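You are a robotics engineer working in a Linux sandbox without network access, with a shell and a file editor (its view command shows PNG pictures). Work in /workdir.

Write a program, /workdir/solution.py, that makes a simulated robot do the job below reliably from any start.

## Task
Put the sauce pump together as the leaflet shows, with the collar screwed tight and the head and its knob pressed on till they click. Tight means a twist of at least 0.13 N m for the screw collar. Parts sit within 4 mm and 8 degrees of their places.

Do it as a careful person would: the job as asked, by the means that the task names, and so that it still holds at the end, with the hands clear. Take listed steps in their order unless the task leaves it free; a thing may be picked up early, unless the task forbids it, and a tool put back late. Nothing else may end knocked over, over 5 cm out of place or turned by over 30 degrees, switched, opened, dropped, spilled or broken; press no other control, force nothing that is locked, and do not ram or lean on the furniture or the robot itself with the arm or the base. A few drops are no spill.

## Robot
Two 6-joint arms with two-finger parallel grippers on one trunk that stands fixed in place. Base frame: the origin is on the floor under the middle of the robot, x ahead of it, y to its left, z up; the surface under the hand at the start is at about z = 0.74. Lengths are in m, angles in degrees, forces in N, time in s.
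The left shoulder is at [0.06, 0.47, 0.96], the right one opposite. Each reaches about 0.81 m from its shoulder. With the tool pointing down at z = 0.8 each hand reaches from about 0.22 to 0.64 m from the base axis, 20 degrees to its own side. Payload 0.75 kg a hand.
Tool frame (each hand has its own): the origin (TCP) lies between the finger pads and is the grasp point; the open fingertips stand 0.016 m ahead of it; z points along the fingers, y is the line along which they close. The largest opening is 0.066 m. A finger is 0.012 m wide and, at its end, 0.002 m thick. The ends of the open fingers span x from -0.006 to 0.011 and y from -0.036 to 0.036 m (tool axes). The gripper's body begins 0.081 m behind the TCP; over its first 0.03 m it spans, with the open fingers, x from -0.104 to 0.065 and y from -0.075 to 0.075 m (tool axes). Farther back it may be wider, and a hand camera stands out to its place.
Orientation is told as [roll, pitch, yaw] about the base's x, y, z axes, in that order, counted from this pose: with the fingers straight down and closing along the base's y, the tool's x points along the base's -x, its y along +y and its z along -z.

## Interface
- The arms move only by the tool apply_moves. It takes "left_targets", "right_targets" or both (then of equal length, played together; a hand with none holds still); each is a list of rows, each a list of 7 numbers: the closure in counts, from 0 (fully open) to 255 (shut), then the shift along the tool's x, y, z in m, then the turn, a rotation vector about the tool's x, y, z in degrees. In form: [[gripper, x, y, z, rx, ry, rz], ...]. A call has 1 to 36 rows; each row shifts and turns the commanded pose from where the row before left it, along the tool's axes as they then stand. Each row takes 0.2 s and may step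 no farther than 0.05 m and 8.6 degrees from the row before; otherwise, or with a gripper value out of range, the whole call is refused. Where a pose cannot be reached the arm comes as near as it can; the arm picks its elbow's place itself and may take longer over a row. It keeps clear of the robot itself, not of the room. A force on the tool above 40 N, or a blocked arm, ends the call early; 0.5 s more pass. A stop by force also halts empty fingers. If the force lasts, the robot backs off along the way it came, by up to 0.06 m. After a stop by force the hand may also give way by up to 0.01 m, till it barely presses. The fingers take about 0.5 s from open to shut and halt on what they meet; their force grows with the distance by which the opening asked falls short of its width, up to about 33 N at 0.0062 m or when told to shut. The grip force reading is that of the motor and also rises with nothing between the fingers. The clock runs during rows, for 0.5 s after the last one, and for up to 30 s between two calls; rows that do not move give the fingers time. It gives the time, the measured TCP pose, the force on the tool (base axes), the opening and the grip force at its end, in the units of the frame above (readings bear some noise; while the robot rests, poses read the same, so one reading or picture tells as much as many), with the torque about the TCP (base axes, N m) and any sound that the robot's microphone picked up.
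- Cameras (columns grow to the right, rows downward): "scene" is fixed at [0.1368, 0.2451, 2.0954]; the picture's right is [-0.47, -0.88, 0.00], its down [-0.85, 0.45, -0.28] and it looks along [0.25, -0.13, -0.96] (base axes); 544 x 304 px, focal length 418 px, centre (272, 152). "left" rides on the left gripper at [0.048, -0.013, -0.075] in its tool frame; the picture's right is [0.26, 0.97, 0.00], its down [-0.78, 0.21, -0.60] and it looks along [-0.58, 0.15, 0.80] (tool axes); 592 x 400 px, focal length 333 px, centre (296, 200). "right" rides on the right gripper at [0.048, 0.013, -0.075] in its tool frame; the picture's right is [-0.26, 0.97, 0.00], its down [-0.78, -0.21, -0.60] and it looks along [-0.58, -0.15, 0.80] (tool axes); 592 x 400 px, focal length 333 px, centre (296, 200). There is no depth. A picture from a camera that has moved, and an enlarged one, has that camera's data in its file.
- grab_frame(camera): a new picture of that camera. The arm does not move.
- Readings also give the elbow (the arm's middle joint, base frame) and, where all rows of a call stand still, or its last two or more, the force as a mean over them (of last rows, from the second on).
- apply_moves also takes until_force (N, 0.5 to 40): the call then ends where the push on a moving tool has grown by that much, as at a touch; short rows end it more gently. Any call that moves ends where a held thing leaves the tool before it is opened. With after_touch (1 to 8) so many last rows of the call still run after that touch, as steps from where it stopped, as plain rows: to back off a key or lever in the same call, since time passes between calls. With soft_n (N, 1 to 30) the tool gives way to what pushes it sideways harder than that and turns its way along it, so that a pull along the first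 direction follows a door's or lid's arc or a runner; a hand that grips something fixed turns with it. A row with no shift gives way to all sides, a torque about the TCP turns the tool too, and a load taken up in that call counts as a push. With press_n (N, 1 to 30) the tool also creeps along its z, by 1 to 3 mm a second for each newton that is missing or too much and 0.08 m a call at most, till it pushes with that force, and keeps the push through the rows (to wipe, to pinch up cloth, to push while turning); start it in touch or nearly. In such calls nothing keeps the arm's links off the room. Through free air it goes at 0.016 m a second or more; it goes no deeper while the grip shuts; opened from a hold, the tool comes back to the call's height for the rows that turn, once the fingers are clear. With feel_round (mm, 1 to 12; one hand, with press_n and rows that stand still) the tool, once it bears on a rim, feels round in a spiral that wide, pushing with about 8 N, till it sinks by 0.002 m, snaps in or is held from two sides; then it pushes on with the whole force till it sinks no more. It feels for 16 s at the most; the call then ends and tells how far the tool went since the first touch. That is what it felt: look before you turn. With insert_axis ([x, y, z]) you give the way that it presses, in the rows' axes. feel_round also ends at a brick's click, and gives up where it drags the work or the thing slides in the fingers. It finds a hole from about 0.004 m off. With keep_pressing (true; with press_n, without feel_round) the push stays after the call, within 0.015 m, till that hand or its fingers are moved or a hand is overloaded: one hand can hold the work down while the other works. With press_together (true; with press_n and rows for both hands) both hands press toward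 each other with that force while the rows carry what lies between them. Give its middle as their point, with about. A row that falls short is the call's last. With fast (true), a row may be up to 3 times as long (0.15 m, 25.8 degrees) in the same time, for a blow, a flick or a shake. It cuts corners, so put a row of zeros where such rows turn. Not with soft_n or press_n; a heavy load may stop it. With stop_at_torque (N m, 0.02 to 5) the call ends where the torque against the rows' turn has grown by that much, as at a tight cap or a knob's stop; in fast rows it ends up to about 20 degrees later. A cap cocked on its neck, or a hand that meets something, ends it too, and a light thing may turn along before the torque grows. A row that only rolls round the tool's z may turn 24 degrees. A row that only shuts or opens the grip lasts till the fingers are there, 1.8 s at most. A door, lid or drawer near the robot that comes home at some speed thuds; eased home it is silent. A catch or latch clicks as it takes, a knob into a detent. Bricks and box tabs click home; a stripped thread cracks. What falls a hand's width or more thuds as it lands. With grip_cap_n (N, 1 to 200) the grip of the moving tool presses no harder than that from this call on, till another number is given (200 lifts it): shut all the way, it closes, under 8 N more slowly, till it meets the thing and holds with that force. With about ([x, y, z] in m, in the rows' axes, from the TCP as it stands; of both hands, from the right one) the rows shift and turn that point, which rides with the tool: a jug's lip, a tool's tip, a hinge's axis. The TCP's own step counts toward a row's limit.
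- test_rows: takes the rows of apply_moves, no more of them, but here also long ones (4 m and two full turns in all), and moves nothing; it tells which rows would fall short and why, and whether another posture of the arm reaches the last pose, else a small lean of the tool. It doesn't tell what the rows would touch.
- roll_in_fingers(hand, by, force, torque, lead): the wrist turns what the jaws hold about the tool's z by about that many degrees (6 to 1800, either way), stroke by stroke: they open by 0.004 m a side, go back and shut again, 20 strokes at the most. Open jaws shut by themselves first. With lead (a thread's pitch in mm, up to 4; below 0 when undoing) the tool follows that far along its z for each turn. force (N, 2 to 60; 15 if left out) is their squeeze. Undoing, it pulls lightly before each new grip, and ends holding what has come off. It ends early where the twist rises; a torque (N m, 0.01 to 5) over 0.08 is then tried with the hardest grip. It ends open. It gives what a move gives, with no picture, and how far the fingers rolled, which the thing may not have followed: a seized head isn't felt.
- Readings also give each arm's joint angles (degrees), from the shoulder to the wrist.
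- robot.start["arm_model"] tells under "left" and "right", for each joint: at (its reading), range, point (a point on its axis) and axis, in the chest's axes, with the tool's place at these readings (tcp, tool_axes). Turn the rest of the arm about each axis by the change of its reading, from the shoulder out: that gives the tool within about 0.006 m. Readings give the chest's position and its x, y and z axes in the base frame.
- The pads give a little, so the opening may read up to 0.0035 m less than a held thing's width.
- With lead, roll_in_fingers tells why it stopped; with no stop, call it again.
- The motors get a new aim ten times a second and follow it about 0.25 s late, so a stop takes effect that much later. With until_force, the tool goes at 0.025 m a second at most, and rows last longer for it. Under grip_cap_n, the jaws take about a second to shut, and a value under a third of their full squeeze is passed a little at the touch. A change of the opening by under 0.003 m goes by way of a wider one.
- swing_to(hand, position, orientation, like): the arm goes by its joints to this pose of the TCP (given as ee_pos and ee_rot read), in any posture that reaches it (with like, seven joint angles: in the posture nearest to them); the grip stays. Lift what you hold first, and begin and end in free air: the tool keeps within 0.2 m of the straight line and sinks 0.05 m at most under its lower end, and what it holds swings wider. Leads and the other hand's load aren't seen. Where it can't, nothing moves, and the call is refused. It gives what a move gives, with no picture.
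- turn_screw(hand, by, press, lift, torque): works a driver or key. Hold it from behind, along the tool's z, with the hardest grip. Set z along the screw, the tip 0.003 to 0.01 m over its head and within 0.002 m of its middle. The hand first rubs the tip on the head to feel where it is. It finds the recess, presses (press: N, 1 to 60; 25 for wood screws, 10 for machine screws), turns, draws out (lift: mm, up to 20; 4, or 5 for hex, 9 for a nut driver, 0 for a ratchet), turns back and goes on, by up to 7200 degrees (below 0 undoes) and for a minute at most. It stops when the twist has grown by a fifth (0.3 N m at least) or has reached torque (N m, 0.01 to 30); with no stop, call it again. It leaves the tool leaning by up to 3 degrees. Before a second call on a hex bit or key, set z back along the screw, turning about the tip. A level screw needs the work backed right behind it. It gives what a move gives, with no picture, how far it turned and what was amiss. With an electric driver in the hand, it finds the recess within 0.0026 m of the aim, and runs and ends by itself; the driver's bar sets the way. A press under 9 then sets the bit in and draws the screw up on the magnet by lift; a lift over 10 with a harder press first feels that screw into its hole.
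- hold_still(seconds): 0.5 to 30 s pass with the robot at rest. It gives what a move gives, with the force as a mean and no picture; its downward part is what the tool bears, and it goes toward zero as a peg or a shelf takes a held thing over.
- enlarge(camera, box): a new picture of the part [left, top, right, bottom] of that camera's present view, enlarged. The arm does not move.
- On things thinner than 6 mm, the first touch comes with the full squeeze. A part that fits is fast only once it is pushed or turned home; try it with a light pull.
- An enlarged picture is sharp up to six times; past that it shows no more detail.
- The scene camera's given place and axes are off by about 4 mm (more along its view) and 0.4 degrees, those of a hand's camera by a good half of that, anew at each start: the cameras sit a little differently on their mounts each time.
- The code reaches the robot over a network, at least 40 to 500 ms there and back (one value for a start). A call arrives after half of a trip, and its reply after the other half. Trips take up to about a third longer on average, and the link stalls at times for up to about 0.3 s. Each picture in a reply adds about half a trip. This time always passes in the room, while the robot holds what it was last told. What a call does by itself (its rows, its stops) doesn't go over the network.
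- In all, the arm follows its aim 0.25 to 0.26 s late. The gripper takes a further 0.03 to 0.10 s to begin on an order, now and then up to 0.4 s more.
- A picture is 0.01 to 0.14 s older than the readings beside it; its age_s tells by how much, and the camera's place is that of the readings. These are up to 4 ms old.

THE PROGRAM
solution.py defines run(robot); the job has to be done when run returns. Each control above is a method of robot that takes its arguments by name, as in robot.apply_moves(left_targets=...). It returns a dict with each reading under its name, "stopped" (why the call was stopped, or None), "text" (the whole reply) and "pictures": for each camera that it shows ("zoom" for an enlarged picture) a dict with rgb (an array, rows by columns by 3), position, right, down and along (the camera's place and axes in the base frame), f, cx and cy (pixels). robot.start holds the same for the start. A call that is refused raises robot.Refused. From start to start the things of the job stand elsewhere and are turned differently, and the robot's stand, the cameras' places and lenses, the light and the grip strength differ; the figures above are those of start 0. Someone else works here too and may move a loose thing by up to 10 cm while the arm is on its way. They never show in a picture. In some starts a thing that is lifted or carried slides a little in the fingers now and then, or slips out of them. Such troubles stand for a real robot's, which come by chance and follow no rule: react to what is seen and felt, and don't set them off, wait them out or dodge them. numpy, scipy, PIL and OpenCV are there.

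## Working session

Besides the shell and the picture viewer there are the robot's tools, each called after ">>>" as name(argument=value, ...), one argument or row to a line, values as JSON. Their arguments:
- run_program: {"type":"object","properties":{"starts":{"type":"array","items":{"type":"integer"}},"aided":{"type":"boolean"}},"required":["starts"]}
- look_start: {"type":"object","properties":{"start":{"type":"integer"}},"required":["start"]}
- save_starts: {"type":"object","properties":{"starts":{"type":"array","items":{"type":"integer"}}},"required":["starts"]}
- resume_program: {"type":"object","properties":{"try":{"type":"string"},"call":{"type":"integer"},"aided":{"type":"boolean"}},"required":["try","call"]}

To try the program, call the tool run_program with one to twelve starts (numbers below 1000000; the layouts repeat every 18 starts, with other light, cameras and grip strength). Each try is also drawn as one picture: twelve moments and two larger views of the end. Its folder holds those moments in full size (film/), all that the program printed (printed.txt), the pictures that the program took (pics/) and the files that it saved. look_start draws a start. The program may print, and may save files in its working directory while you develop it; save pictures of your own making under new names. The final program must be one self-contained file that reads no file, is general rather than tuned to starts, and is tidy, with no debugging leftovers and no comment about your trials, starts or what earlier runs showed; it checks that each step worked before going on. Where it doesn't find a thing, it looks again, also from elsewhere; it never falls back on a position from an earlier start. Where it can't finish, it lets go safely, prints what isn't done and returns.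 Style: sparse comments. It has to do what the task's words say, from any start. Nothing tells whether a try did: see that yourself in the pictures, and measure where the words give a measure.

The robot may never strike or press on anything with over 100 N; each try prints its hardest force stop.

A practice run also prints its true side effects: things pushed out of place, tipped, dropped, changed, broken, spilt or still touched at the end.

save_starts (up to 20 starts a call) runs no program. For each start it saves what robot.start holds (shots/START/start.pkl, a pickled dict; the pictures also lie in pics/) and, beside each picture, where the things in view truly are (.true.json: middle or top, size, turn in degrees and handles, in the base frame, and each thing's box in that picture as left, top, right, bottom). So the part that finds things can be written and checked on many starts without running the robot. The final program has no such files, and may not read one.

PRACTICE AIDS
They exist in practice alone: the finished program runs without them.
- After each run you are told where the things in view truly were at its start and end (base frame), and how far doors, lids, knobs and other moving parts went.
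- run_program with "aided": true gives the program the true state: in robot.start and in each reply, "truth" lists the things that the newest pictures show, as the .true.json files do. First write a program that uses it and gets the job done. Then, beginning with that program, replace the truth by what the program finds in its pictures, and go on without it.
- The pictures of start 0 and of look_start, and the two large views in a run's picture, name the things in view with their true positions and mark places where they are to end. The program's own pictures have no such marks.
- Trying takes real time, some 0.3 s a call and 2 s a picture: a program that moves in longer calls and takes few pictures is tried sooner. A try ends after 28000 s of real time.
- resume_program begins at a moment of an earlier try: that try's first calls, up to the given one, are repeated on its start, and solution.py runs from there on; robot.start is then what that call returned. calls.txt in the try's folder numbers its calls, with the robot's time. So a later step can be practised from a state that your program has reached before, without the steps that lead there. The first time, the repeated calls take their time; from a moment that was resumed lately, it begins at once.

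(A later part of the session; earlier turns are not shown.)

```bash
cd /workdir && ls src && wc -l src/*.py solution.py && cat mk.sh && sed -n 1,40p src/zdebug.py
```

```text
a_core.py
b_vision.py
c_shapes.py
d_calib.py
dbg.py
e_find.py
f_plan.py
g_job.py
zdebug.py
   363 src/a_core.py
   145 src/b_vision.py
   274 src/c_shapes.py
    79 src/d_calib.py
    25 src/dbg.py
   177 src/e_find.py
   236 src/f_plan.py
   758 src/g_job.py
    98 src/zdebug.py
  2155 solution.py
  4310 total
#!/bin/bash
cd /workdir
if [ "$1" = final ]; then cat src/[a-y]_*.py > solution.py; else cat src/[a-y]_*.py src/dbg.py src/zdebug.py > solution.py; fi
python3 -m py_compile solution.py && wc -l solution.py


import traceback
VIEWS,SNAPS={},[]
STRESS=set('barrel spring plunger collar head knob'.split()); RNG=np.random.default_rng(); CAP=1300
def flat(t): return t and (t.name,t.p,t.R)
def say(job,*a):
    print('[%d p%d]'%(len(job.robot.log),job.robot.pics),*a,flush=True)
    SNAPS.append(dict(call=len(job.robot.log),pics=job.robot.pics,label=a[0],things=[flat(t) for t in job.things.values()],stack=list(job.table.stack),board=job.table.board,front=job.planner.front,
        arms=[dict(p=k.p,R=k.R,q=k.q,gap=k.gap,held=flat(k.held),errors=k.errors,mount_p=k.mount_p) for k in job.arms],truth=dict(job.robot.truth)))
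_look=Arm.look
def look(s,*a):
    v=_look(s,*a); VIEWS[s.robot.pics]=(v,s.gain,s.name); return v
Arm.look=look
def keep():
    pickle.dump(({i:dict(p=v.p,R=v.R,f=v.f,centre=v.centre,doubt=v.doubt,gain=g,arm=n,hands=[(1 if h.axes[:,1]@h.R[:,1]>0 else -1,h.p,h.R,h.gap,h.pieces) for h in v.hands]) for i,(v,g,n) in VIEWS.items()},SNAPS),open('state.pkl','wb'))
def tru(job,thing):
    t=job.robot.truth.get(thing.name)
    if t is None: return 'no truth'
    c=thing.middle+thing.R[:,0]*.033*(thing.name=='head')
    return 'err%s tilt %.0f/%.0f'%(mm(c-t['centre']),angle(thing.axis,UP),t['tilt'])+(' yaw %.0f/%.0f'%(heading(thing.R[:,0]),wrap(t['yaw']-90)) if thing.name=='head' else '')
def rel(job,a,b):
    T=job.robot.truth
    if a not in T or b not in T: return '?'
    def c(n):
        t=T[n]; s=np.radians(t['yaw']-90); return np.array(t['centre'])-.033*(n=='head')*np.array([np.cos(s),np.sin(s),0])
    return mm(c(a)-c(b))+' t%.0f'%T[a]['tilt']
_lt=label_turn
def label_turn(a,b):
    t=_lt(a,b); Job.ms+='[%.1f]'%t; return t
Plain=Job
class Job(Plain):
    def survey(s):
        Plain.survey(s); say(s,'survey',' '.join(n[:3]+(mm(t.middle+t.R[:,0]*.033*(n=='head')-s.robot.truth[n]['centre'])+('T%.0f/%.0f'%(angle(t.axis,UP),s.robot.truth[n]['tilt']))*bool(max(angle(t.axis,UP),s.robot.truth[n]['tilt']*(n!='ball'))>9) if n in s.robot.truth else mm(t.middle)) for n,t in s.things.items()))
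    def calibrate(s,arm):
        v=Plain.calibrate(s,arm); say(s,'cal',arm.name,np.round(s.misses,2),np.round(arm.errors[:6],1)); return v
    def travel(s,arm,q):
        Plain.travel(s,arm,q)
        if s.lack>.008: say(s,'  LACK %.0f'%(s.lack*1000))
    def sight(s,arm,name,earlier=()):
```

```bash
cd /workdir && cat src/g_job.py | sed -n 1,420p
```

```text
# ---------------------------------------------------------------- the job

PARK = np.array([0.0, -42, 135, 0, 75, 0])
ORDER = ("barrel", "ball", "spring", "plunger", "collar", "head", "knob")
INSIDE = ("ball", "spring")
CLICKING = ("head", "knob")
TIGHT = 0.091
LINE_UP = 0.0055
DETOURS = sorted(product((0, 7, 14, 28), (0, 0.05, 0.12), (0, 0.05, 0.12)), key=lambda k: k[0] + 200 * (k[1] + k[2]))


def label_turn(before, after):
    """How far the crock has turned clockwise between two maps of its ink."""
    shared, turn = max(((before & np.roll(after, (up, k), (0, 1))).sum(), k / 2) for k in range(-16, 40) for up in range(-3, 4))
    if shared < 0.45 * min(before.sum(), after.sum()) + 40:
        raise Trouble("the crock's label does not show")
    return turn


class Job:
    def __init__(self, robot):
        self.robot = robot
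        self.arms = [Arm(robot, "left"), Arm(robot, "right")]
        self.table = self.planner = self.things = None
        self.watcher, self.posts = self.arms[0], []
        self.offered = {}

    # ---- getting about

    def other(self, arm):
        return self.arms[arm is self.arms[0]]

    def room(self, arm, hands=()):
        other = self.other(arm)
        return Room(self.table, [*self.things.values()] + ([other.carried()] if other.held else []), [other.hand(), *hands])

    def travel(self, arm, q):
        """Goes to the joints q by the lowest path that keeps clear."""
        if not allowed(q):
            raise Trouble("the %s arm does not reach" % arm.name)
        room, best = self.room(arm), NO_WAY
        for detour in DETOURS:
            path = arm.sweep(q, *detour)
            hands = [Hand(arm.side, *arm.pose(k), arm.gap) for k in path]
            clear, P = np.array([room.clearance(hand, arm.held) for hand in hands]), np.array([hand.p for hand in hands])
            need = np.minimum(clear[0] + 0.3 * norm(P - P[0]), clear[-1] + 0.3 * norm(P - P[-1])).clip(max=0.035)
            best = min(best, ((need - clear).max(), path), key=first)
            if best[0] < 0.008:
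                break
        self.lack = best[0]
        stop = arm.follow([*best[1][1:], q])
        self.other(arm).read(arm.reply)
        arm.must(stop)

    def park(self, arm):
        if arm.aim is None or self.table is None:
            arm.swing(PARK)
        elif abs(arm.q - PARK).max() > 4:
            self.travel(arm, PARK)

    def outlooks(self, arm, scene, points, hiding, fars, tilts, turns, hands=()):
        """Postures whose picture takes in the scene and shows the points, the best first: cost, joints, line of sight."""
        room, found, target = self.room(arm, hands), [], (scene.min(0) + scene.max(0)) / 2
        for far, tilt, turn in product(fars, tilts, turns):
            q = arm.viewpoint(target, far, tilt, turn, 0.45)
            if q is not None and room.clearance(Hand(arm.side, *arm.pose(q), OPENING)) > 0.035:
                eye = arm.camera(q)[0]
                shown = unhidden(points, eye, hiding)
                for hand in (self.other(arm).hand(), *hands):
                    shown &= ~hand.hides(points, eye, 0.002)
                cost = 0.2 * posture_cost(q) + 8 - 5 * shown.mean() - 3 * arm.covers(q, scene).mean()
                found.append((cost + 6 * abs(far - fars[0]) + abs(tilt - tilts[0]) / 40 + abs(turn - turns[0]) / 200,
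                              q, target - eye))
        if not found:
            raise Trouble("the %s arm finds no place to look from" % arm.name)
        return sorted(found, key=first)

    # ---- looking round

    def overview(self):
        """The fixed camera's picture, with the work area pieced together from enlargements."""
        for arm in self.arms:
            self.park(arm)
        whole = self.robot.grab_frame(camera="scene")["pictures"]["scene"]
        gain = colour_gain(whole["rgb"])
        if self.table is None:
            board = None if gain is None else find_board(View(whole, gain))
            if board is None:
                raise Trouble("the board is not in sight")
            self.table = Table(board)
            self.things, self.planner = self.table.things, Planner(self.table, self.arms)
        size = np.array(whole["rgb"].shape[1::-1])
        tile = size // 4
        area = np.array(list(product(np.linspace(-0.27, 0.17, 12), np.linspace(-0.42, 0.4, 20), (0.74, 0.8))))
        u = np.clip(View(whole, 1).project(area + np.append(self.table.board[:2], 0)), 0, size - 1)
        low = u.min(0).astype(int)
        rgb = cv2.resize(whole["rgb"], None, fx=4, fy=4)
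        for x, y in np.minimum(low + np.unique((u - low) // tile, axis=0).astype(int) * tile, size - tile).tolist():
            area = [x, y, x + int(tile[0]), y + int(tile[1])]
            zoom = self.robot.enlarge(camera="scene", box=area)["pictures"]["zoom"]["rgb"]
            rgb[4 * y:4 * area[3], 4 * x:4 * area[2]] = cv2.resize(zoom, (4 * tile).tolist())
        view = View(dict(whole, rgb=rgb, **{k: 4 * whole[k] for k in ("f", "cx", "cy")}), 1 if gain is None else gain)
        true_up(view, self.table.board)
        return view

    def survey(self):
        """Finds the crock and all loose parts from above."""
        view, table = self.overview(), self.table
        table.find_bare(view)
        lost = []
        for name in ("crock", "knob", "ball", "collar", "barrel", "plunger", "head", "spring"):
            if name in table.stack[1:] or any(arm.held and arm.held.name == name for arm in self.arms):
                continue
            if name in self.things and table.confirm([view], [self.things[name]])[0] > 0.5:
                table.blank(view, self.things[name])
            else:
                lost.append(name)
        for name in lost:
            for seated in table.stack[1:]:
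                if seated in self.things:
                    table.blank(view, self.things[seated])
            merit, thing = table.search(view, name, table.spots())
            if merit > 0.4:
                table.note(thing)
                table.blank(view, thing)
        if "crock" not in self.things:
            raise Trouble("the crock is not in sight")

    def hunt(self, name):
        """Looks for a part with the hands' cameras, all over the table."""
        for arm in self.arms:
            self.park(self.other(arm))
            for x, y in ((-0.2, 0.3), (0.06, 0.3), (0.08, 0.08), (-0.18, 0.08)):
                spot = np.append(self.table.board[:2] + [x, y * arm.side], BOARD_Z)[None]
                self.travel(arm, self.outlooks(arm, spot, spot, [], (0.4, 0.33), (0, -10, 10, 20), (0, -25, 25))[0][1])
                merit, thing = self.table.search(arm.look(), name, spot + grid(0.16, 0.08, np.eye(3)[:2]))
                if merit > 0.5:
                    return self.table.note(thing)
        raise Trouble("the %s is nowhere to be seen" % name)

    def calibrate(self, arm):
        """Shows the arm's camera the board and the crock from several sides."""
        board, crock, views = np.append(self.table.board[:2], BOARD_Z), self.things["crock"], []
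        self.park(self.other(arm))
        arm.grip = 0
        for target, far, tilt, turn in ((board + [-0.12, 0.3 * arm.side, 0], 0.33, 0, -10),
                                        (board + [0.12, 0.28 * arm.side, 0], 0.35, 15, 10),
                                        (crock.middle, 0.32, 25, -45), (crock.middle, 0.27, 30, -10),
                                        (crock.middle, 0.32, 25, 40), (crock.middle, 0.45, 20, 5)):
            postures = [arm.viewpoint(target, far, tilt + more, turn) for more in range(0, 33, 8)]
            postures = [q for q in postures if q is not None and arm.pose(q)[0][2] > 0.92]
            if postures:
                self.travel(arm, postures[0])
                views.append(arm.look())
                if len(views) == 2:
                    arm.fingers(0.02, 3)
                    narrow = arm.look()
                    arm.grip = 0
        misses = calibrate(arm, views, self.table.board, crock), find_fingers(arm, [views[1], narrow])
        arm.read(arm.reply)
        self.misses = misses
        if max(misses) > 1.5:
            raise Trouble("the %s arm could not be calibrated" % arm.name)
        return views

    def sight(self, arm, name, earlier=()):
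        """Updates a loose part's pose from a new picture. Returns the pictures that show it there."""
        table, thing = self.table, self.things[name]
        view = arm.look(thing.middle, 0.06 + 2 * thing.shape.size)
        if earlier:
            view.doubt = np.zeros(6)
        merit, found = table.confirm([view], [thing] + table.leanings(table.best_shift(view, thing, 0.012, 0.002)[1]))
        if merit < 0.4:
            view, earlier = arm.look(), ()
            merit, found = table.search(view, name, thing.middle + grid(0.08, 0.08, np.eye(3)[:2]))
            if merit < 0.4:
                table.mistaken.append((name, self.things.pop(name).middle))
                raise Trouble("the %s is not where it was" % name)
        elif earlier and norm(found.middle - thing.middle) < 0.008:
            merit, found = table.confirm([*earlier, view], [thing] + table.leanings(found))
        else:
            earlier = ()
        self.things[name], self.merit = found, merit
        return [*earlier, view]

    # ---- picking up

    def pick(self, name):
        """Takes the part up. Returns the arm and the pose to set it down in, or None if it can go to its seat."""
        if name not in self.things:
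            self.hunt(name)
        looker, views = None, ()
        for _ in range(7):
            arm, held, R, goal = self.planner.plan(self.things[name])
            self.park(self.other(arm))
            before, room = self.things[name], self.planner.room(name)
            if looker is not arm:
                looker, arm.grip = arm, 0
                points = before.at(before.shape.cloud[::5])
                self.travel(arm, self.outlooks(arm, points, points, self.table.others(name), (0.26, 0.32),
                                               (8, 0, 16, 26, 36), (-12, 12, -36, 36))[0][1])
                views = self.sight(arm, name)
                continue
            arm.grip = closure(open_gap(name))
            self.travel(arm, arm.solve(room.tool_for(before, held, R)[0] - 0.05 * R[:, 2] + 0.01 * UP, R))
            views = self.sight(arm, name, views[-1:])
            thing = self.things[name]
            if norm(thing.middle - before.middle) < 0.006 and thing.turn_from(before) < 6:
                self.planner.failed.append((name, arm, R))
                self.grasp(arm, thing, room.tool_for(thing, held, R)[0], R)
                self.planner.failed.pop()
                return arm, goal
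        raise Trouble("the %s does not stay put" % name)

    def close_on(self, arm, name, p, R):
        arm.line(p + 0.012 * UP, R)
        arm.stroke(p, R)
        arm.settle(p, tol=0.001)
        arm.fingers(0, 4, grip_cap_n=200)
        if not -0.0048 < arm.gap - GRIPS[name][2] < 0.002:
            raise Trouble("the fingers closed to %.0f mm on the %s" % (1000 * arm.gap, name))

    def grasp(self, arm, thing, p, R):
        self.close_on(arm, thing.name, p, R)
        arm.carry(self.things.pop(thing.name))
        point, axis = arm.held.at(pinch(arm.held)), arm.held.axis
        arm.held = arm.held.moved([0, -point[1], 0], rot(np.cross(axis, unit(axis * [1, 0, 1]))), point)
        self.lift(arm)

    def lift(self, arm):
        """Raises the hand till what it holds is free."""
        rise = 0.05
        if arm.held and norm((arm.carried().p - self.things["crock"].p)[:2]) < 0.04:
            top = max(thing.top[2] for name, thing in self.things.items() if name in self.table.stack)
            rise = max(top + HOVER - arm.carried().p[2], 0.005)
        arm.line(arm.p + rise * UP, step=0.008)

    # ---- setting down

    def scene(self, thing):
        """What to take in of the pump and a part over or on it."""
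        return np.r_[thing.at(thing.shape.corners[::7]), self.things["crock"].top + around(0.04, -0.026, np.arange(6))]

    def watch(self, thing, q):
        if abs(q - self.watcher.q).max() > 4:
            self.travel(self.watcher, q)
        scene = self.scene(thing)
        middle = (scene.min(0) + scene.max(0)) / 2
        view = self.watcher.look(middle, 2.1 * norm(scene - middle).max())
        view.hands.append(self.other(self.watcher).hand())
        return view

    def watch_twice(self, thing):
        return [self.watch(thing, q) for q in sorted(self.posts, key=lambda q: abs(q - self.watcher.q).max())]

    def watch_posts(self, thing, points):
        self.watcher.grip = 0
        return self.outlooks(self.watcher, self.scene(thing), points, [], (0.25, 0.3, 0.36, 0.42), (28, 20, 12, 36),
                             (0, -15, 15, -30, 30, -45, 45))

    def find_crock(self, views, others=()):
        known = self.things["crock"]
        shifted = self.table.best_shift(views[0], known, 0.024, 0.002)[1]
        built = [self.things[n] for n in self.table.stack[1:] if n in self.things]
        finds = [fit(views, [(crock, crock.top, [2, 2, 0.3, 0.1, 0.1, 0])],
                     [*others] + [thing.moved(crock.p - known.p) for thing in built], (0.004, 0.002, 0.001))
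                 for crock in (known, shifted)]
        (crock,), (share,) = max(finds, key=lambda find: find[1][0])
        self.crock_share = share
        if share < 0.35:
            raise Trouble("the crock is not where it was")
        self.table.note(crock)

    def find_in_hand(self, arm, views):
        """Finds the held part, which may have slid or turned between the fingers."""
        name = arm.held.name
        thing, pivot = arm.carried(), arm.carried().at(pinch(arm.held))
        shifts, guesses = grid(0.014, 0.002, arm.R.T[::2]), []
        for turn in range(-30, 31, 5) if name != "ball" else (0,):
            turned = thing.moved(0, rot(arm.R[:, 1] * np.radians(turn)), pivot)
            score = sum(scan(view, turned, shifts) for view in views) - 3 * norm(shifts) - abs(turn) / 500
            guesses.append((score.max(), turned.moved(shifts[score.argmax()])))
        guesses = [guess for _, guess in sorted(guesses, key=first, reverse=True)[:4]]
        kept, slid = (self.table.confirm(views, poses, [3, 3, 3, 3, 3, 3 * (name == "head")]) for poses in ([thing], guesses))
        merit, found = slid if slid[0] > 1.06 * kept[0] else kept
        self.merit = kept[0], slid[0]
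        if merit < 0.25:
            raise Trouble("the %s does not show in the fingers" % name)
        arm.carry(found)

    def measure(self, arm, views):
        """Fits the held part and what it goes on to the watcher's pictures and one from the hand that holds it."""
        views = views + [arm.look()]
        self.find_in_hand(arm, views)
        held, crock, target = arm.carried(), self.things["crock"], self.things[SEATS[arm.held.name][0]]
        loose = [(held, held.middle, [2, 2, 2, 2, 2, 2 * (held.name == "head")]), (crock, crock.top, [0.5, 0.5, 0.2, 0.1, 0.1, 0])]
        if target is not crock:
            lean = 0.3 if target.name == "barrel" else 1
            loose.append((target, target.top, [1, 1, 0.7, lean, lean, 2 * (target.name == "head")]))
        rest = [self.things[n] for n in self.table.stack[1:] if n in self.things and n != target.name]
        (held, *fixed), self.shares = fit(views, loose, rest)
        arm.carry(held)
        self.things.update({thing.name: thing for thing in fixed})

    def install(self, arm):
        """Lines the held part up over its seat, watched by the other hand, lowers it and lets go."""
        name, self.watcher = arm.held.name, self.other(arm)
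        mouth, R = self.things[SEATS[name][0]].top, self.planner.seating(arm, arm.held)[2]
        self.travel(arm, arm.solve(mouth + (HOVER + 0.02) * UP - R @ arm.held.p, R))
        self.offered.setdefault(name, 0)
        arm.line(mouth + HOVER * UP - R @ arm.held.p, R)
        arm.rest()
        load = arm.carried()
        points = np.r_[load.at(load.shape.cloud[load.shape.cloud[:, 2] < 0.015][::2]), mouth + around(0.012, 0, np.arange(40))]
        posts = self.watch_posts(load, points)
        pair = min(product(posts[:50], repeat=2), key=lambda k: k[0][0] + k[1][0] - min(angle(k[0][2], k[1][2]), 55) / 25)
        self.posts, self.pair = [q for _, q, _ in pair], pair
        views = self.watch_twice(load)
        self.find_crock(views, [load])
        self.measure(arm, views)
        for _ in range(3):
            R = self.line_up(arm, R)
            if name == "ball" or self.enter(arm):
                self.lower(arm, R)
                return self.let_go(arm)
            arm.line(arm.p + 0.014 * UP)
        raise Trouble("the %s does not go in" % name)

    def line_up(self, arm, R):
        """Brings the part upright to just over the mouth. Returns the tool's axes that hold it so."""
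        name = arm.held.name
        tol = {"ball": 0.002, "collar": 0.0012}.get(name, 0.0005)
        for k in range(6):
            mouth, load = self.things[SEATS[name][0]].top, arm.carried()
            aim = mouth - arm.drift(mouth, LINE_UP)
            if name != "ball":
                R = frame(R @ arm.held.axis).T @ R
            miss = load.p - aim
            level = abs(miss[2]) < 0.003 and (name == "ball" or angle(load.axis, UP) < 2)
            if k == 0:
                arm.line(aim + 0.008 * UP - R @ arm.held.p, R)
            if k == 0 or not level or norm(miss[:2]) > 0.004:
                arm.stroke(aim, R, arm.held.p)
            arm.settle(aim, arm.held.p, tol)
            if k and level and norm(miss[:2]) < tol + 0.001:
                break
            self.measure(arm, self.watch_twice(arm.carried()))
        return R

    def enter(self, arm):
        """Dips the part into the mouth. Returns whether it went in."""
        name, arm.sounds = arm.held.name, ""
        level = self.things[SEATS[name][0]].top[2] - (0.003 if name in CLICKING else 0.007)
        for _ in range(3):
            arm.dip(arm.carried().p[2] - level + 0.003)
            if arm.carried().p[2] < level:
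                return True
        return False

    def lower(self, arm, R):
        """Takes the part down to its seat, with no more force than it needs."""
        name = arm.held.name
        mouth, seat = self.things[SEATS[name][0]].top, self.planner.seat(name).p
        if name == "ball":
            return
        if name == "collar":
            return self.lower_collar(arm, R)
        if name != "barrel":
            seat[:2] = mouth[:2]
        if name in CLICKING:
            for force in (0, 2, 4, 7, 10, 14, 18):
                if "snap" not in arm.sounds:
                    seat[2] = np.clip(arm.carried().p[2] - 0.001, seat[2] - 0.004, seat[2])
                    arm.line(seat - R @ arm.held.p, R, 0.005, force=-force * UP)
            if "snap" not in arm.sounds:
                raise Trouble("the %s does not click" % name)
            return
        for force in (0, 2, 4, 7):
            if arm.carried().p[2] - seat[2] > (0.0015 if name == "barrel" else 0.004):
                arm.line(seat - 0.001 * UP - R @ arm.held.p, R, 0.005, force=-force * UP)
        if arm.carried().p[2] - seat[2] > 0.009:
            raise Trouble("the %s is stuck above its seat" % name)

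    def lower_collar(self, arm, R):
        """The collar fits the neck closely, so it is lined up once more just above it."""
        for _ in range(3):
            R = frame(R @ arm.held.axis).T @ R
            arm.line(self.planner.seat("collar").p + 0.019 * UP - R @ arm.held.p, R, 0.005)
            self.measure(arm, self.watch_twice(arm.carried()))
            neck = self.things["crock"].top
            arm.settle(neck - arm.drift(neck, 0.008), arm.held.p)
            for _ in range(2):
                arm.dip(arm.carried().p[2] - self.planner.seat("collar").p[2] + 0.001)
                if arm.carried().p[2] - self.planner.seat("collar").p[2] < 0.0025:
                    return

    def let_go(self, arm):
        thing = arm.carried()
        arm.rest()
        arm.fingers(open_gap(thing.name), 3)
        arm.held, self.things[thing.name] = None, thing
        self.back_off(arm)

    def back_off(self, arm):
        arm.line(arm.p + 0.03 * UP - 0.015 * arm.R[:, 2])
        arm.line(arm.p + 0.02 * UP - 0.05 * arm.R[:, 2], step=0.025)

    def peer(self):
        """A picture straight down the barrel."""
        mouth, best = self.things["barrel"].top, NO_WAY
        rim = mouth + around(0.016, 0, np.arange(6))
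        for arm in self.arms:
            room = self.room(arm)
            for turn, tilt, roll in product(range(-45, 46, 15), range(20, 61, 5), range(90, 271, 15)):
                R = tilted(arm.facing(mouth) + turn, tilt) @ spin(2, roll)
                p = mouth + 0.15 * UP - R @ arm.mount_p
                q = arm.solve(p, R)
                cost = posture_cost(q) + (arm is self.watcher)
```

```bash
cd /workdir && sed -n 420,760p src/g_job.py
```

```text
                cost = posture_cost(q) + (arm is self.watcher)
                if cost < best[0] and arm.covers(q, rim).all() and room.clearance(Hand(arm.side, p, R, OPENING)) > 0.03:
                    best = cost, arm, q
        _, arm, q = best
        if arm is None:
            raise Trouble("no hand can look into the barrel")
        arm.grip = 0
        self.travel(arm, q)
        return arm.look(mouth, 0.05)

    def inside(self, name):
        """Whether the ball's colour or the spring's bright top turn shows down the barrel."""
        view, barrel = self.peer(), self.things["barrel"]
        barrel = self.table.confirm([view], [barrel], [2, 2, 0.3, 0.1, 0.1, 0])[1]
        thing = Thing(name, barrel.p + (HOME[name] - HOME["barrel"]) * UP)
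        if name == "ball":
            self.merit = scan(view, thing, grid(0.002, 0.001, np.eye(3)[:2])).max()
            return self.merit > 0.3
        radii, level = np.linspace(-0.003, 0.003, 13)[:, None], view.rgb.mean(2)
        ring, lip = (np.median(view.at(level, view.project(top + around(r + radii, 0, np.arange(40)))).max(0))
                     for top, r in ((thing.top, 0.0101), (barrel.top, 0.0147)))
        self.merit = ring / lip
        return ring > 0.85 * lip

    def seated(self, name):
        """Looks for a part on the pump, from another side each time. Returns whether it sits in its place."""
        seat = Thing(name, self.things["crock"].p + HOME[name] * UP, spin(2, self.planner.front))
        guesses = [self.things.pop(name)] if name in self.things else []
        posts = self.watch_posts(seat, seat.at(seat.shape.cloud[::4]))
        side = 0.01 if self.offered[name] % 2 else -0.03
        view = self.watch(seat, min(posts, key=lambda k: k[0] + side * min(abs(k[1] - self.watcher.q).max(), 50))[1])
        self.find_crock([view], [seat])
        seat.p = self.things["crock"].p + HOME[name] * UP
        if guesses:
            seat.R = frame(guesses[0].axis).T @ guesses[0].R
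        guesses += [seat.moved(k * 0.003 * UP) for k in range(-2, 7)]
        if name == "collar":
            guesses += [Thing(name, seat.p + 0.005 * UP, frame(UP + around(0.12, 0, k))) for k in range(6)]
        self.merit, thing = self.table.confirm([view], guesses, [0.7, 0.7, 3, 1, 1, 8 * (name == "head")])
        if self.merit < 0.3:
            return False
        self.things[name], self.high = thing, thing.p[2] - seat.p[2]
        return self.high < 0.003

    def inspect(self, name):
        """Whether a part that has left the fingers over the pump is in its place."""
        if name in self.things and norm((self.things[name].p - self.things["crock"].p)[:2]) > 0.04:
            return False
        for _ in range(2):
            self.offered[name] += 1
            if name in INSIDE:
                self.things.pop(name, None)
            if self.inside(name) if name in INSIDE else self.seated(name):
                return True
        if name not in self.things:
            self.survey()
        return False

    def set_down(self, arm, goal):
        name = arm.held.name
        cost, goal, R = self.planner.room(name).handle(arm, arm.held, alike(goal))
        if cost == np.inf:
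            raise Trouble("the %s can't be set down as it is held" % name)
        self.travel(arm, arm.solve(goal.p + 0.04 * UP - R @ arm.held.p, R))
        self.find_in_hand(arm, [arm.look()])
        if name != "ball":
            R = rot(np.cross(R @ arm.held.axis, goal.axis)) @ R
        arm.line(goal.p + 0.012 * UP - R @ arm.held.p, R)
        arm.stroke(goal.p + 0.004 * UP, R, arm.held.p)
        arm.dip(arm.carried().p[2] - goal.p[2] + 0.0015)
        self.let_go(arm)
        self.things[name] = self.table.settled(goal.moved(self.things[name].middle - goal.middle))

    def move_crock(self, goal):
        """Takes the crock's weight by its neck or its collar and draws it to the goal."""
        name = "collar" if "collar" in self.table.stack else "crock"
        cost, arm, R = self.planner.lugging(name, goal)
        if cost == np.inf:
            raise Trouble("the crock can't be moved")
        self.park(self.other(arm))
        arm.grip, reach = 0, GRIPS[name][0] * UP - GRIPS[name][1] * R[:, 2]
        self.travel(arm, arm.solve(self.things[name].p + reach - 0.05 * R[:, 2] + 0.02 * UP, R))
        self.find_crock([arm.look()])
        crock = self.things["crock"]
        self.close_on(arm, name, self.things[name].p + reach, R)
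        start, R = arm.p, arm.R
        arm.line(start + 0.006 * UP, R, 0.003, force=10 * UP)
        arm.line(start + 0.006 * UP + goal - crock.p, R, 0.006, force=10 * UP)
        arm.line(start + goal - crock.p, R, 0.003)
        self.table.note(crock.moved(arm.p - start))
        arm.fingers(OPENING, 3)
        self.back_off(arm)
        self.find_crock([arm.look()])
        if norm(self.things["crock"].p - goal) > 0.015:
            raise Trouble("the crock did not come along")

    # ---- screwing

    def wrench_path(self, arm, middle, tilt, azimuths):
        return [arm.solve(middle - GRIPS["collar"][1] * R[:, 2], R) for R in (tilted(a, tilt) for a in azimuths)]

    def widest_turn(self):
        """The arm, the lean and the range of headings with which the collar can be turned farthest in one stroke."""
        room, middle, best = self.planner.room("collar", True), self.things["collar"].at(GRIPS["collar"][0] * UP), NO_WAY
        for arm, tilt in product(self.arms, range(30, 56, 5)):
            azimuths = arm.facing(middle) + np.arange(60, -61, -3)
            costs = np.array([[posture_cost(q) for q in self.wrench_path(arm, middle + dz * UP, tilt, azimuths)]
                              for dz in (-0.012, 0.015)]).max(0)
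            for k in np.nonzero(costs < np.inf)[0]:
                costs[k] += max(1 - room.clearance(Hand(arm.side, middle - 0.01 * UP, tilted(azimuths[k], tilt), OPENING))
                                / 0.008, 0) * 20
            for i, n in product(range(len(costs)), range(8, 30)):
                if i + n < len(costs):
                    best = min(best, (costs[i:i + n + 1].max() / 3 + 90 / n, arm, (tilt, azimuths[i], azimuths[i + n])), key=first)
        if best[0] == np.inf:
            raise Trouble("no arm can turn the collar")
        return best[1], *best[2]

    def twist(self, arm, middle, tilt, start, end, push, torque):
        """Turns the gripped collar from one heading to another. Returns whether it balked."""
        path = self.wrench_path(arm, middle - 0.0005 * UP, tilt, np.linspace(start, end, int((start - end) / 2.6) + 2)[1:])
        stop = arm.play(arm.lead(path, -push * UP), stop_at_torque=torque)
        if stop and "torque" not in stop:
            arm.must(stop)
        return bool(stop)

    def tighten(self, arm, middle, tilt, end):
        """A stroke in short steps. Returns whether the crock turns along, which takes some 0.4 N m."""
        inks, balks = [self.lettering(self.other(arm))], 0
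        while heading(arm.R[:, 2]) - end > 3 and len(inks) < 20:
            now = heading(arm.R[:, 2])
            balks = balks + 1 if self.twist(arm, middle, tilt, now, max(now - 7, end), -2, 0.5) else 0
            inks.append(self.lettering(self.other(arm)))
            if label_turn(inks[-3:][0], inks[-1]) >= 5 or balks > 2:
                return True
        return False

    def screw(self):
        """Turns the collar down stroke by stroke till it is tight, while the other hand watches the crock."""
        arm, tilt, start, end = self.widest_turn()
        arm.grip, R, point = 0, tilted(start, tilt), GRIPS["collar"][0] * UP
        middle, back = self.things["collar"].at(point), np.linspace((start + end) / 2, start, 8)
        hands = [Hand(arm.side, middle, tilted(azimuth, tilt), OPENING) for azimuth in np.linspace(start, end, 5)]
        self.face_crock(self.other(arm), 25 * arm.side, hands)
        S = tilted(back[0], tilt)
        self.travel(arm, arm.solve(middle + 0.04 * UP - 0.03 * S[:, 2], S))
        for _ in range(int(1300 / (start - end))):
            path = arm.straight(middle + 0.015 * UP - GRIPS["collar"][1] * arm.R[:, 2], arm.R, 0.008)
            path += self.wrench_path(arm, middle + 0.015 * UP, tilt, back)
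            arm.must(arm.follow(path + path[-1:]))
            middle, high = self.find_collar(arm)
            arm.line(middle - GRIPS["collar"][1] * R[:, 2], R, 0.005)
            arm.fingers(0, 2, grip_cap_n=6 if high > 0.0015 else 16)
            if abs(arm.gap - 0.056) > 0.004:
                raise Trouble("the fingers closed to %.0f mm on the collar" % (1000 * arm.gap))
            if high > 0.0015:
                self.twist(arm, middle, tilt, start, end, 4, 0.2)
            tight = high <= 0.0015 and self.tighten(arm, middle, tilt, end)
            arm.rest()
            arm.fingers(OPENING, 2)
            if tight:
                return self.back_off(arm)
            back = np.linspace(heading(arm.R[:, 2]), start, int((start - end) / 7) + 2)
        raise Trouble("the collar does not tighten")

    def find_collar(self, arm):
        """The collar's grip point as the hand over it sees it, and how far it has still to go down."""
        view, collar, point = arm.look(), self.things["collar"], GRIPS["collar"][0] * UP
        view.doubt = np.zeros(6)
        guesses = [Thing("collar", collar.p + dz * UP) for dz in (0, -0.003, -0.006)]
        self.merit, found = self.table.confirm([view], guesses, [2, 2, 1.5, 2, 2, 0])
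        if self.merit < 0.3:
            raise Trouble("the collar is not where it was")
        self.table.note(self.things["crock"].moved((found.at(point) - collar.at(point)) * [1, 1, 0]))
        self.things["collar"] = Thing("collar", found.at(point) - point)
        return found.at(point), found.p[2] - self.things["crock"].p[2] - TIGHT

    # ---- the spout

    def lettering(self, arm):
        """Where the hand's camera shows ink on the crock's wall, by height and by half degree of heading."""
        view = arm.look(self.things["crock"].middle - 0.01 * UP, 0.17)
        view.hands.append(self.other(arm).hand())
        self.find_crock([view])
        foot, (turn, z) = self.things["crock"].p, np.meshgrid(np.arange(0, 360, 0.5), np.arange(0.016, 0.058, 0.001))
        r, g, _ = cv2.split(view.at(view.rgb, view.project(foot + around(0.06, z, np.radians(turn)))) + 1)
        plain = [cv2.morphologyEx(channel, cv2.MORPH_CLOSE, np.ones((1, 15), np.uint8)) for channel in (r, g)]
        return (g < 0.88 * plain[1]) & (r / plain[0] > 1.03 * g / plain[1]) & (abs(wrap(turn - heading(view.p - foot))) < 58)

    def face_crock(self, arm, bearing, hands=()):
        """Takes a hand to the front of the pump, so far off to one side."""
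        crock = self.things["crock"]
        self.park(self.other(arm))
        arm.grip = 0
        label = crock.p + around(0.061, 0.035, np.radians(self.planner.front + np.arange(-35, 36, 5)))
        scene = np.r_[label, crock.top + around(0.07, 0.1, np.arange(6))]
        spots = self.outlooks(arm, scene, label, [], (0.3, 0.36), (22, 12, 32), range(45, -20, -10), hands)
        self.travel(arm, min(spots, key=lambda k: k[0] + abs(wrap(heading(-k[2]) - self.planner.front - bearing)) / 15)[1])

    def find_front(self):
        """The crock's front is the middle of its lettering."""
        for bearing in (0, -20, 20):
            self.face_crock(self.arms[0], bearing)
            ink = np.nonzero(self.lettering(self.arms[0]))[1] / 2
            self.ends = ends = np.percentile(ink, [0.5, 99.5]) if len(ink) > 200 else (0, 0)
            if 56 < ends[1] - ends[0] < 70:
                self.planner.front = np.mean(ends)
                return
        raise Trouble("the crock's label does not show")

    def spout_error(self):
        views, way = [], heading(self.things["head"].R[:, 0])
        for bearing in (30, 0):
            self.face_crock(self.arms[0], bearing)
            views.append(self.arms[0].look(self.things["crock"].top, 0.26))
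            self.find_crock(views[-1:])
        for span in (45, 180):
            turned = [Thing("head", self.things["crock"].p + HOME["head"] * UP, spin(2, way + yaw)) for yaw in range(-span, span, 3)]
            merit, found = self.table.confirm(views, turned, [0.7, 0.7, 1, 0.5, 0.5, 3])
            if merit > 0.5:
                break
        if merit < 0.35:
            raise Trouble("the head does not show")
        self.things["head"], self.merit = found, merit
        return wrap(self.planner.front - heading(found.R[:, 0]))

    def aim_spout(self):
        """Swings the spout to the front by closing the fingers on it where it should be."""
        for k in range(6):
            error, head = self.spout_error(), self.things["head"]
            if abs(error) < 2.5 + 0.5 * k:
                return
            way = heading(head.R[:, 0]) + np.clip(error, -24, 24)
            point = head.p + around(0.052, 0.021, np.radians(way))
            arm, R = min(((arm, tilted(way + 180, tilt)) for arm in self.arms for tilt in range(20, 50, 5)),
                         key=lambda k: sum(posture_cost(k[0].solve(point + dz * UP, k[1])) for dz in (0, 0.06)))
            self.park(self.other(arm))
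            p = point - 0.008 * R[:, 2]
            self.travel(arm, arm.solve(p + 0.05 * UP, R))
            arm.line(p + 0.012 * UP, R)
            arm.stroke(p, R)
            arm.settle(p, tol=0.001)
            for gap in (0.05, 0.035, 0.022, 0.01):
                arm.fingers(gap, 1)
            arm.fingers(0.04, 2)
            self.back_off(arm)
        raise Trouble("the spout does not stay at the front")

    # ---- the whole

    def withdraw(self):
        """Gets both hands clear after a step has failed, keeping hold of a part that is still in the fingers."""
        for arm in self.arms:
            if arm.slipped():
                arm.held = None
            if arm.aim is not None and self.table and abs(arm.q - PARK).max() > 4:
                if not arm.held and arm.grip:
                    arm.fingers(min(arm.gap + 0.02, OPENING), 3)
                if arm.held or self.room(arm).clearance(arm.hand()) < 0.03 or arm.p[2] < 0.8:
                    self.lift(arm)

    def persist(self, step, *args, tries=6):
        for k in range(tries):
            try:
                if k:
                    self.withdraw()
                    self.survey()
                return step(*args)
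            except (Trouble, self.robot.Refused) as trouble:
                print("trouble:", trouble)
                if k == tries - 1:
                    raise

    def prepare(self):
        if "crock" not in (self.things or {}):
            self.survey()
        for arm in self.arms:
            if not arm.errors.any():
                self.calibrate(arm)

    def holder(self):
        return next((arm for arm in self.arms if arm.held), None)

    def uncover(self, name):
        """Fetches a part that is out of reach behind the crock, which is set aside for that and put back."""
        berth = self.planner.berth(self.things[name]) if name in self.things else None
        if berth is not None:
            self.planner.reserved = self.planner.reserved or [self.things["crock"]]
            self.move_crock(berth)
        if self.planner.reserved:
            arm, goal = (self.holder(), None) if self.holder() else self.pick(name)
            self.set_down(arm, goal or self.planner.wayside(arm))
            self.move_crock(self.planner.reserved[0].p)
            self.planner.reserved = []
            if "collar" in self.table.stack:
                self.find_front()

    def fit_part(self, name):
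        for _ in range(7):
            if not self.holder() and name in self.offered and self.inspect(name):
                return self.table.stack.append(name)
            self.uncover(name)
            arm, goal = (self.holder(), None) if self.holder() else self.pick(name)
            goal = goal or self.planner.onward(arm)
            if goal:
                self.set_down(arm, goal)
            else:
                self.install(arm)
        raise Trouble("the %s does not stay in its place" % name)

    def assemble(self):
        self.persist(self.prepare)
        for name in ORDER:
            self.persist(self.uncover, name)
        for name in ORDER:
            self.persist(self.fit_part, name)
            if name == "collar":
                self.persist(self.screw)
                self.persist(self.find_front)
        self.persist(self.aim_spout)

    def clear_away(self):
        """Sets down what is still held and parks both hands."""
        self.withdraw()
        for arm in self.arms:
            if arm.held:
                self.park(self.other(arm))
                self.set_down(arm, self.planner.wayside(arm))
        for arm in self.arms:
            self.park(arm)


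def run(robot):
    job = Job(robot)
    for step in (job.assemble, job.clear_away):
        try:
            step()
        except (Trouble, robot.Refused) as trouble:
            print("not done:", trouble)
```

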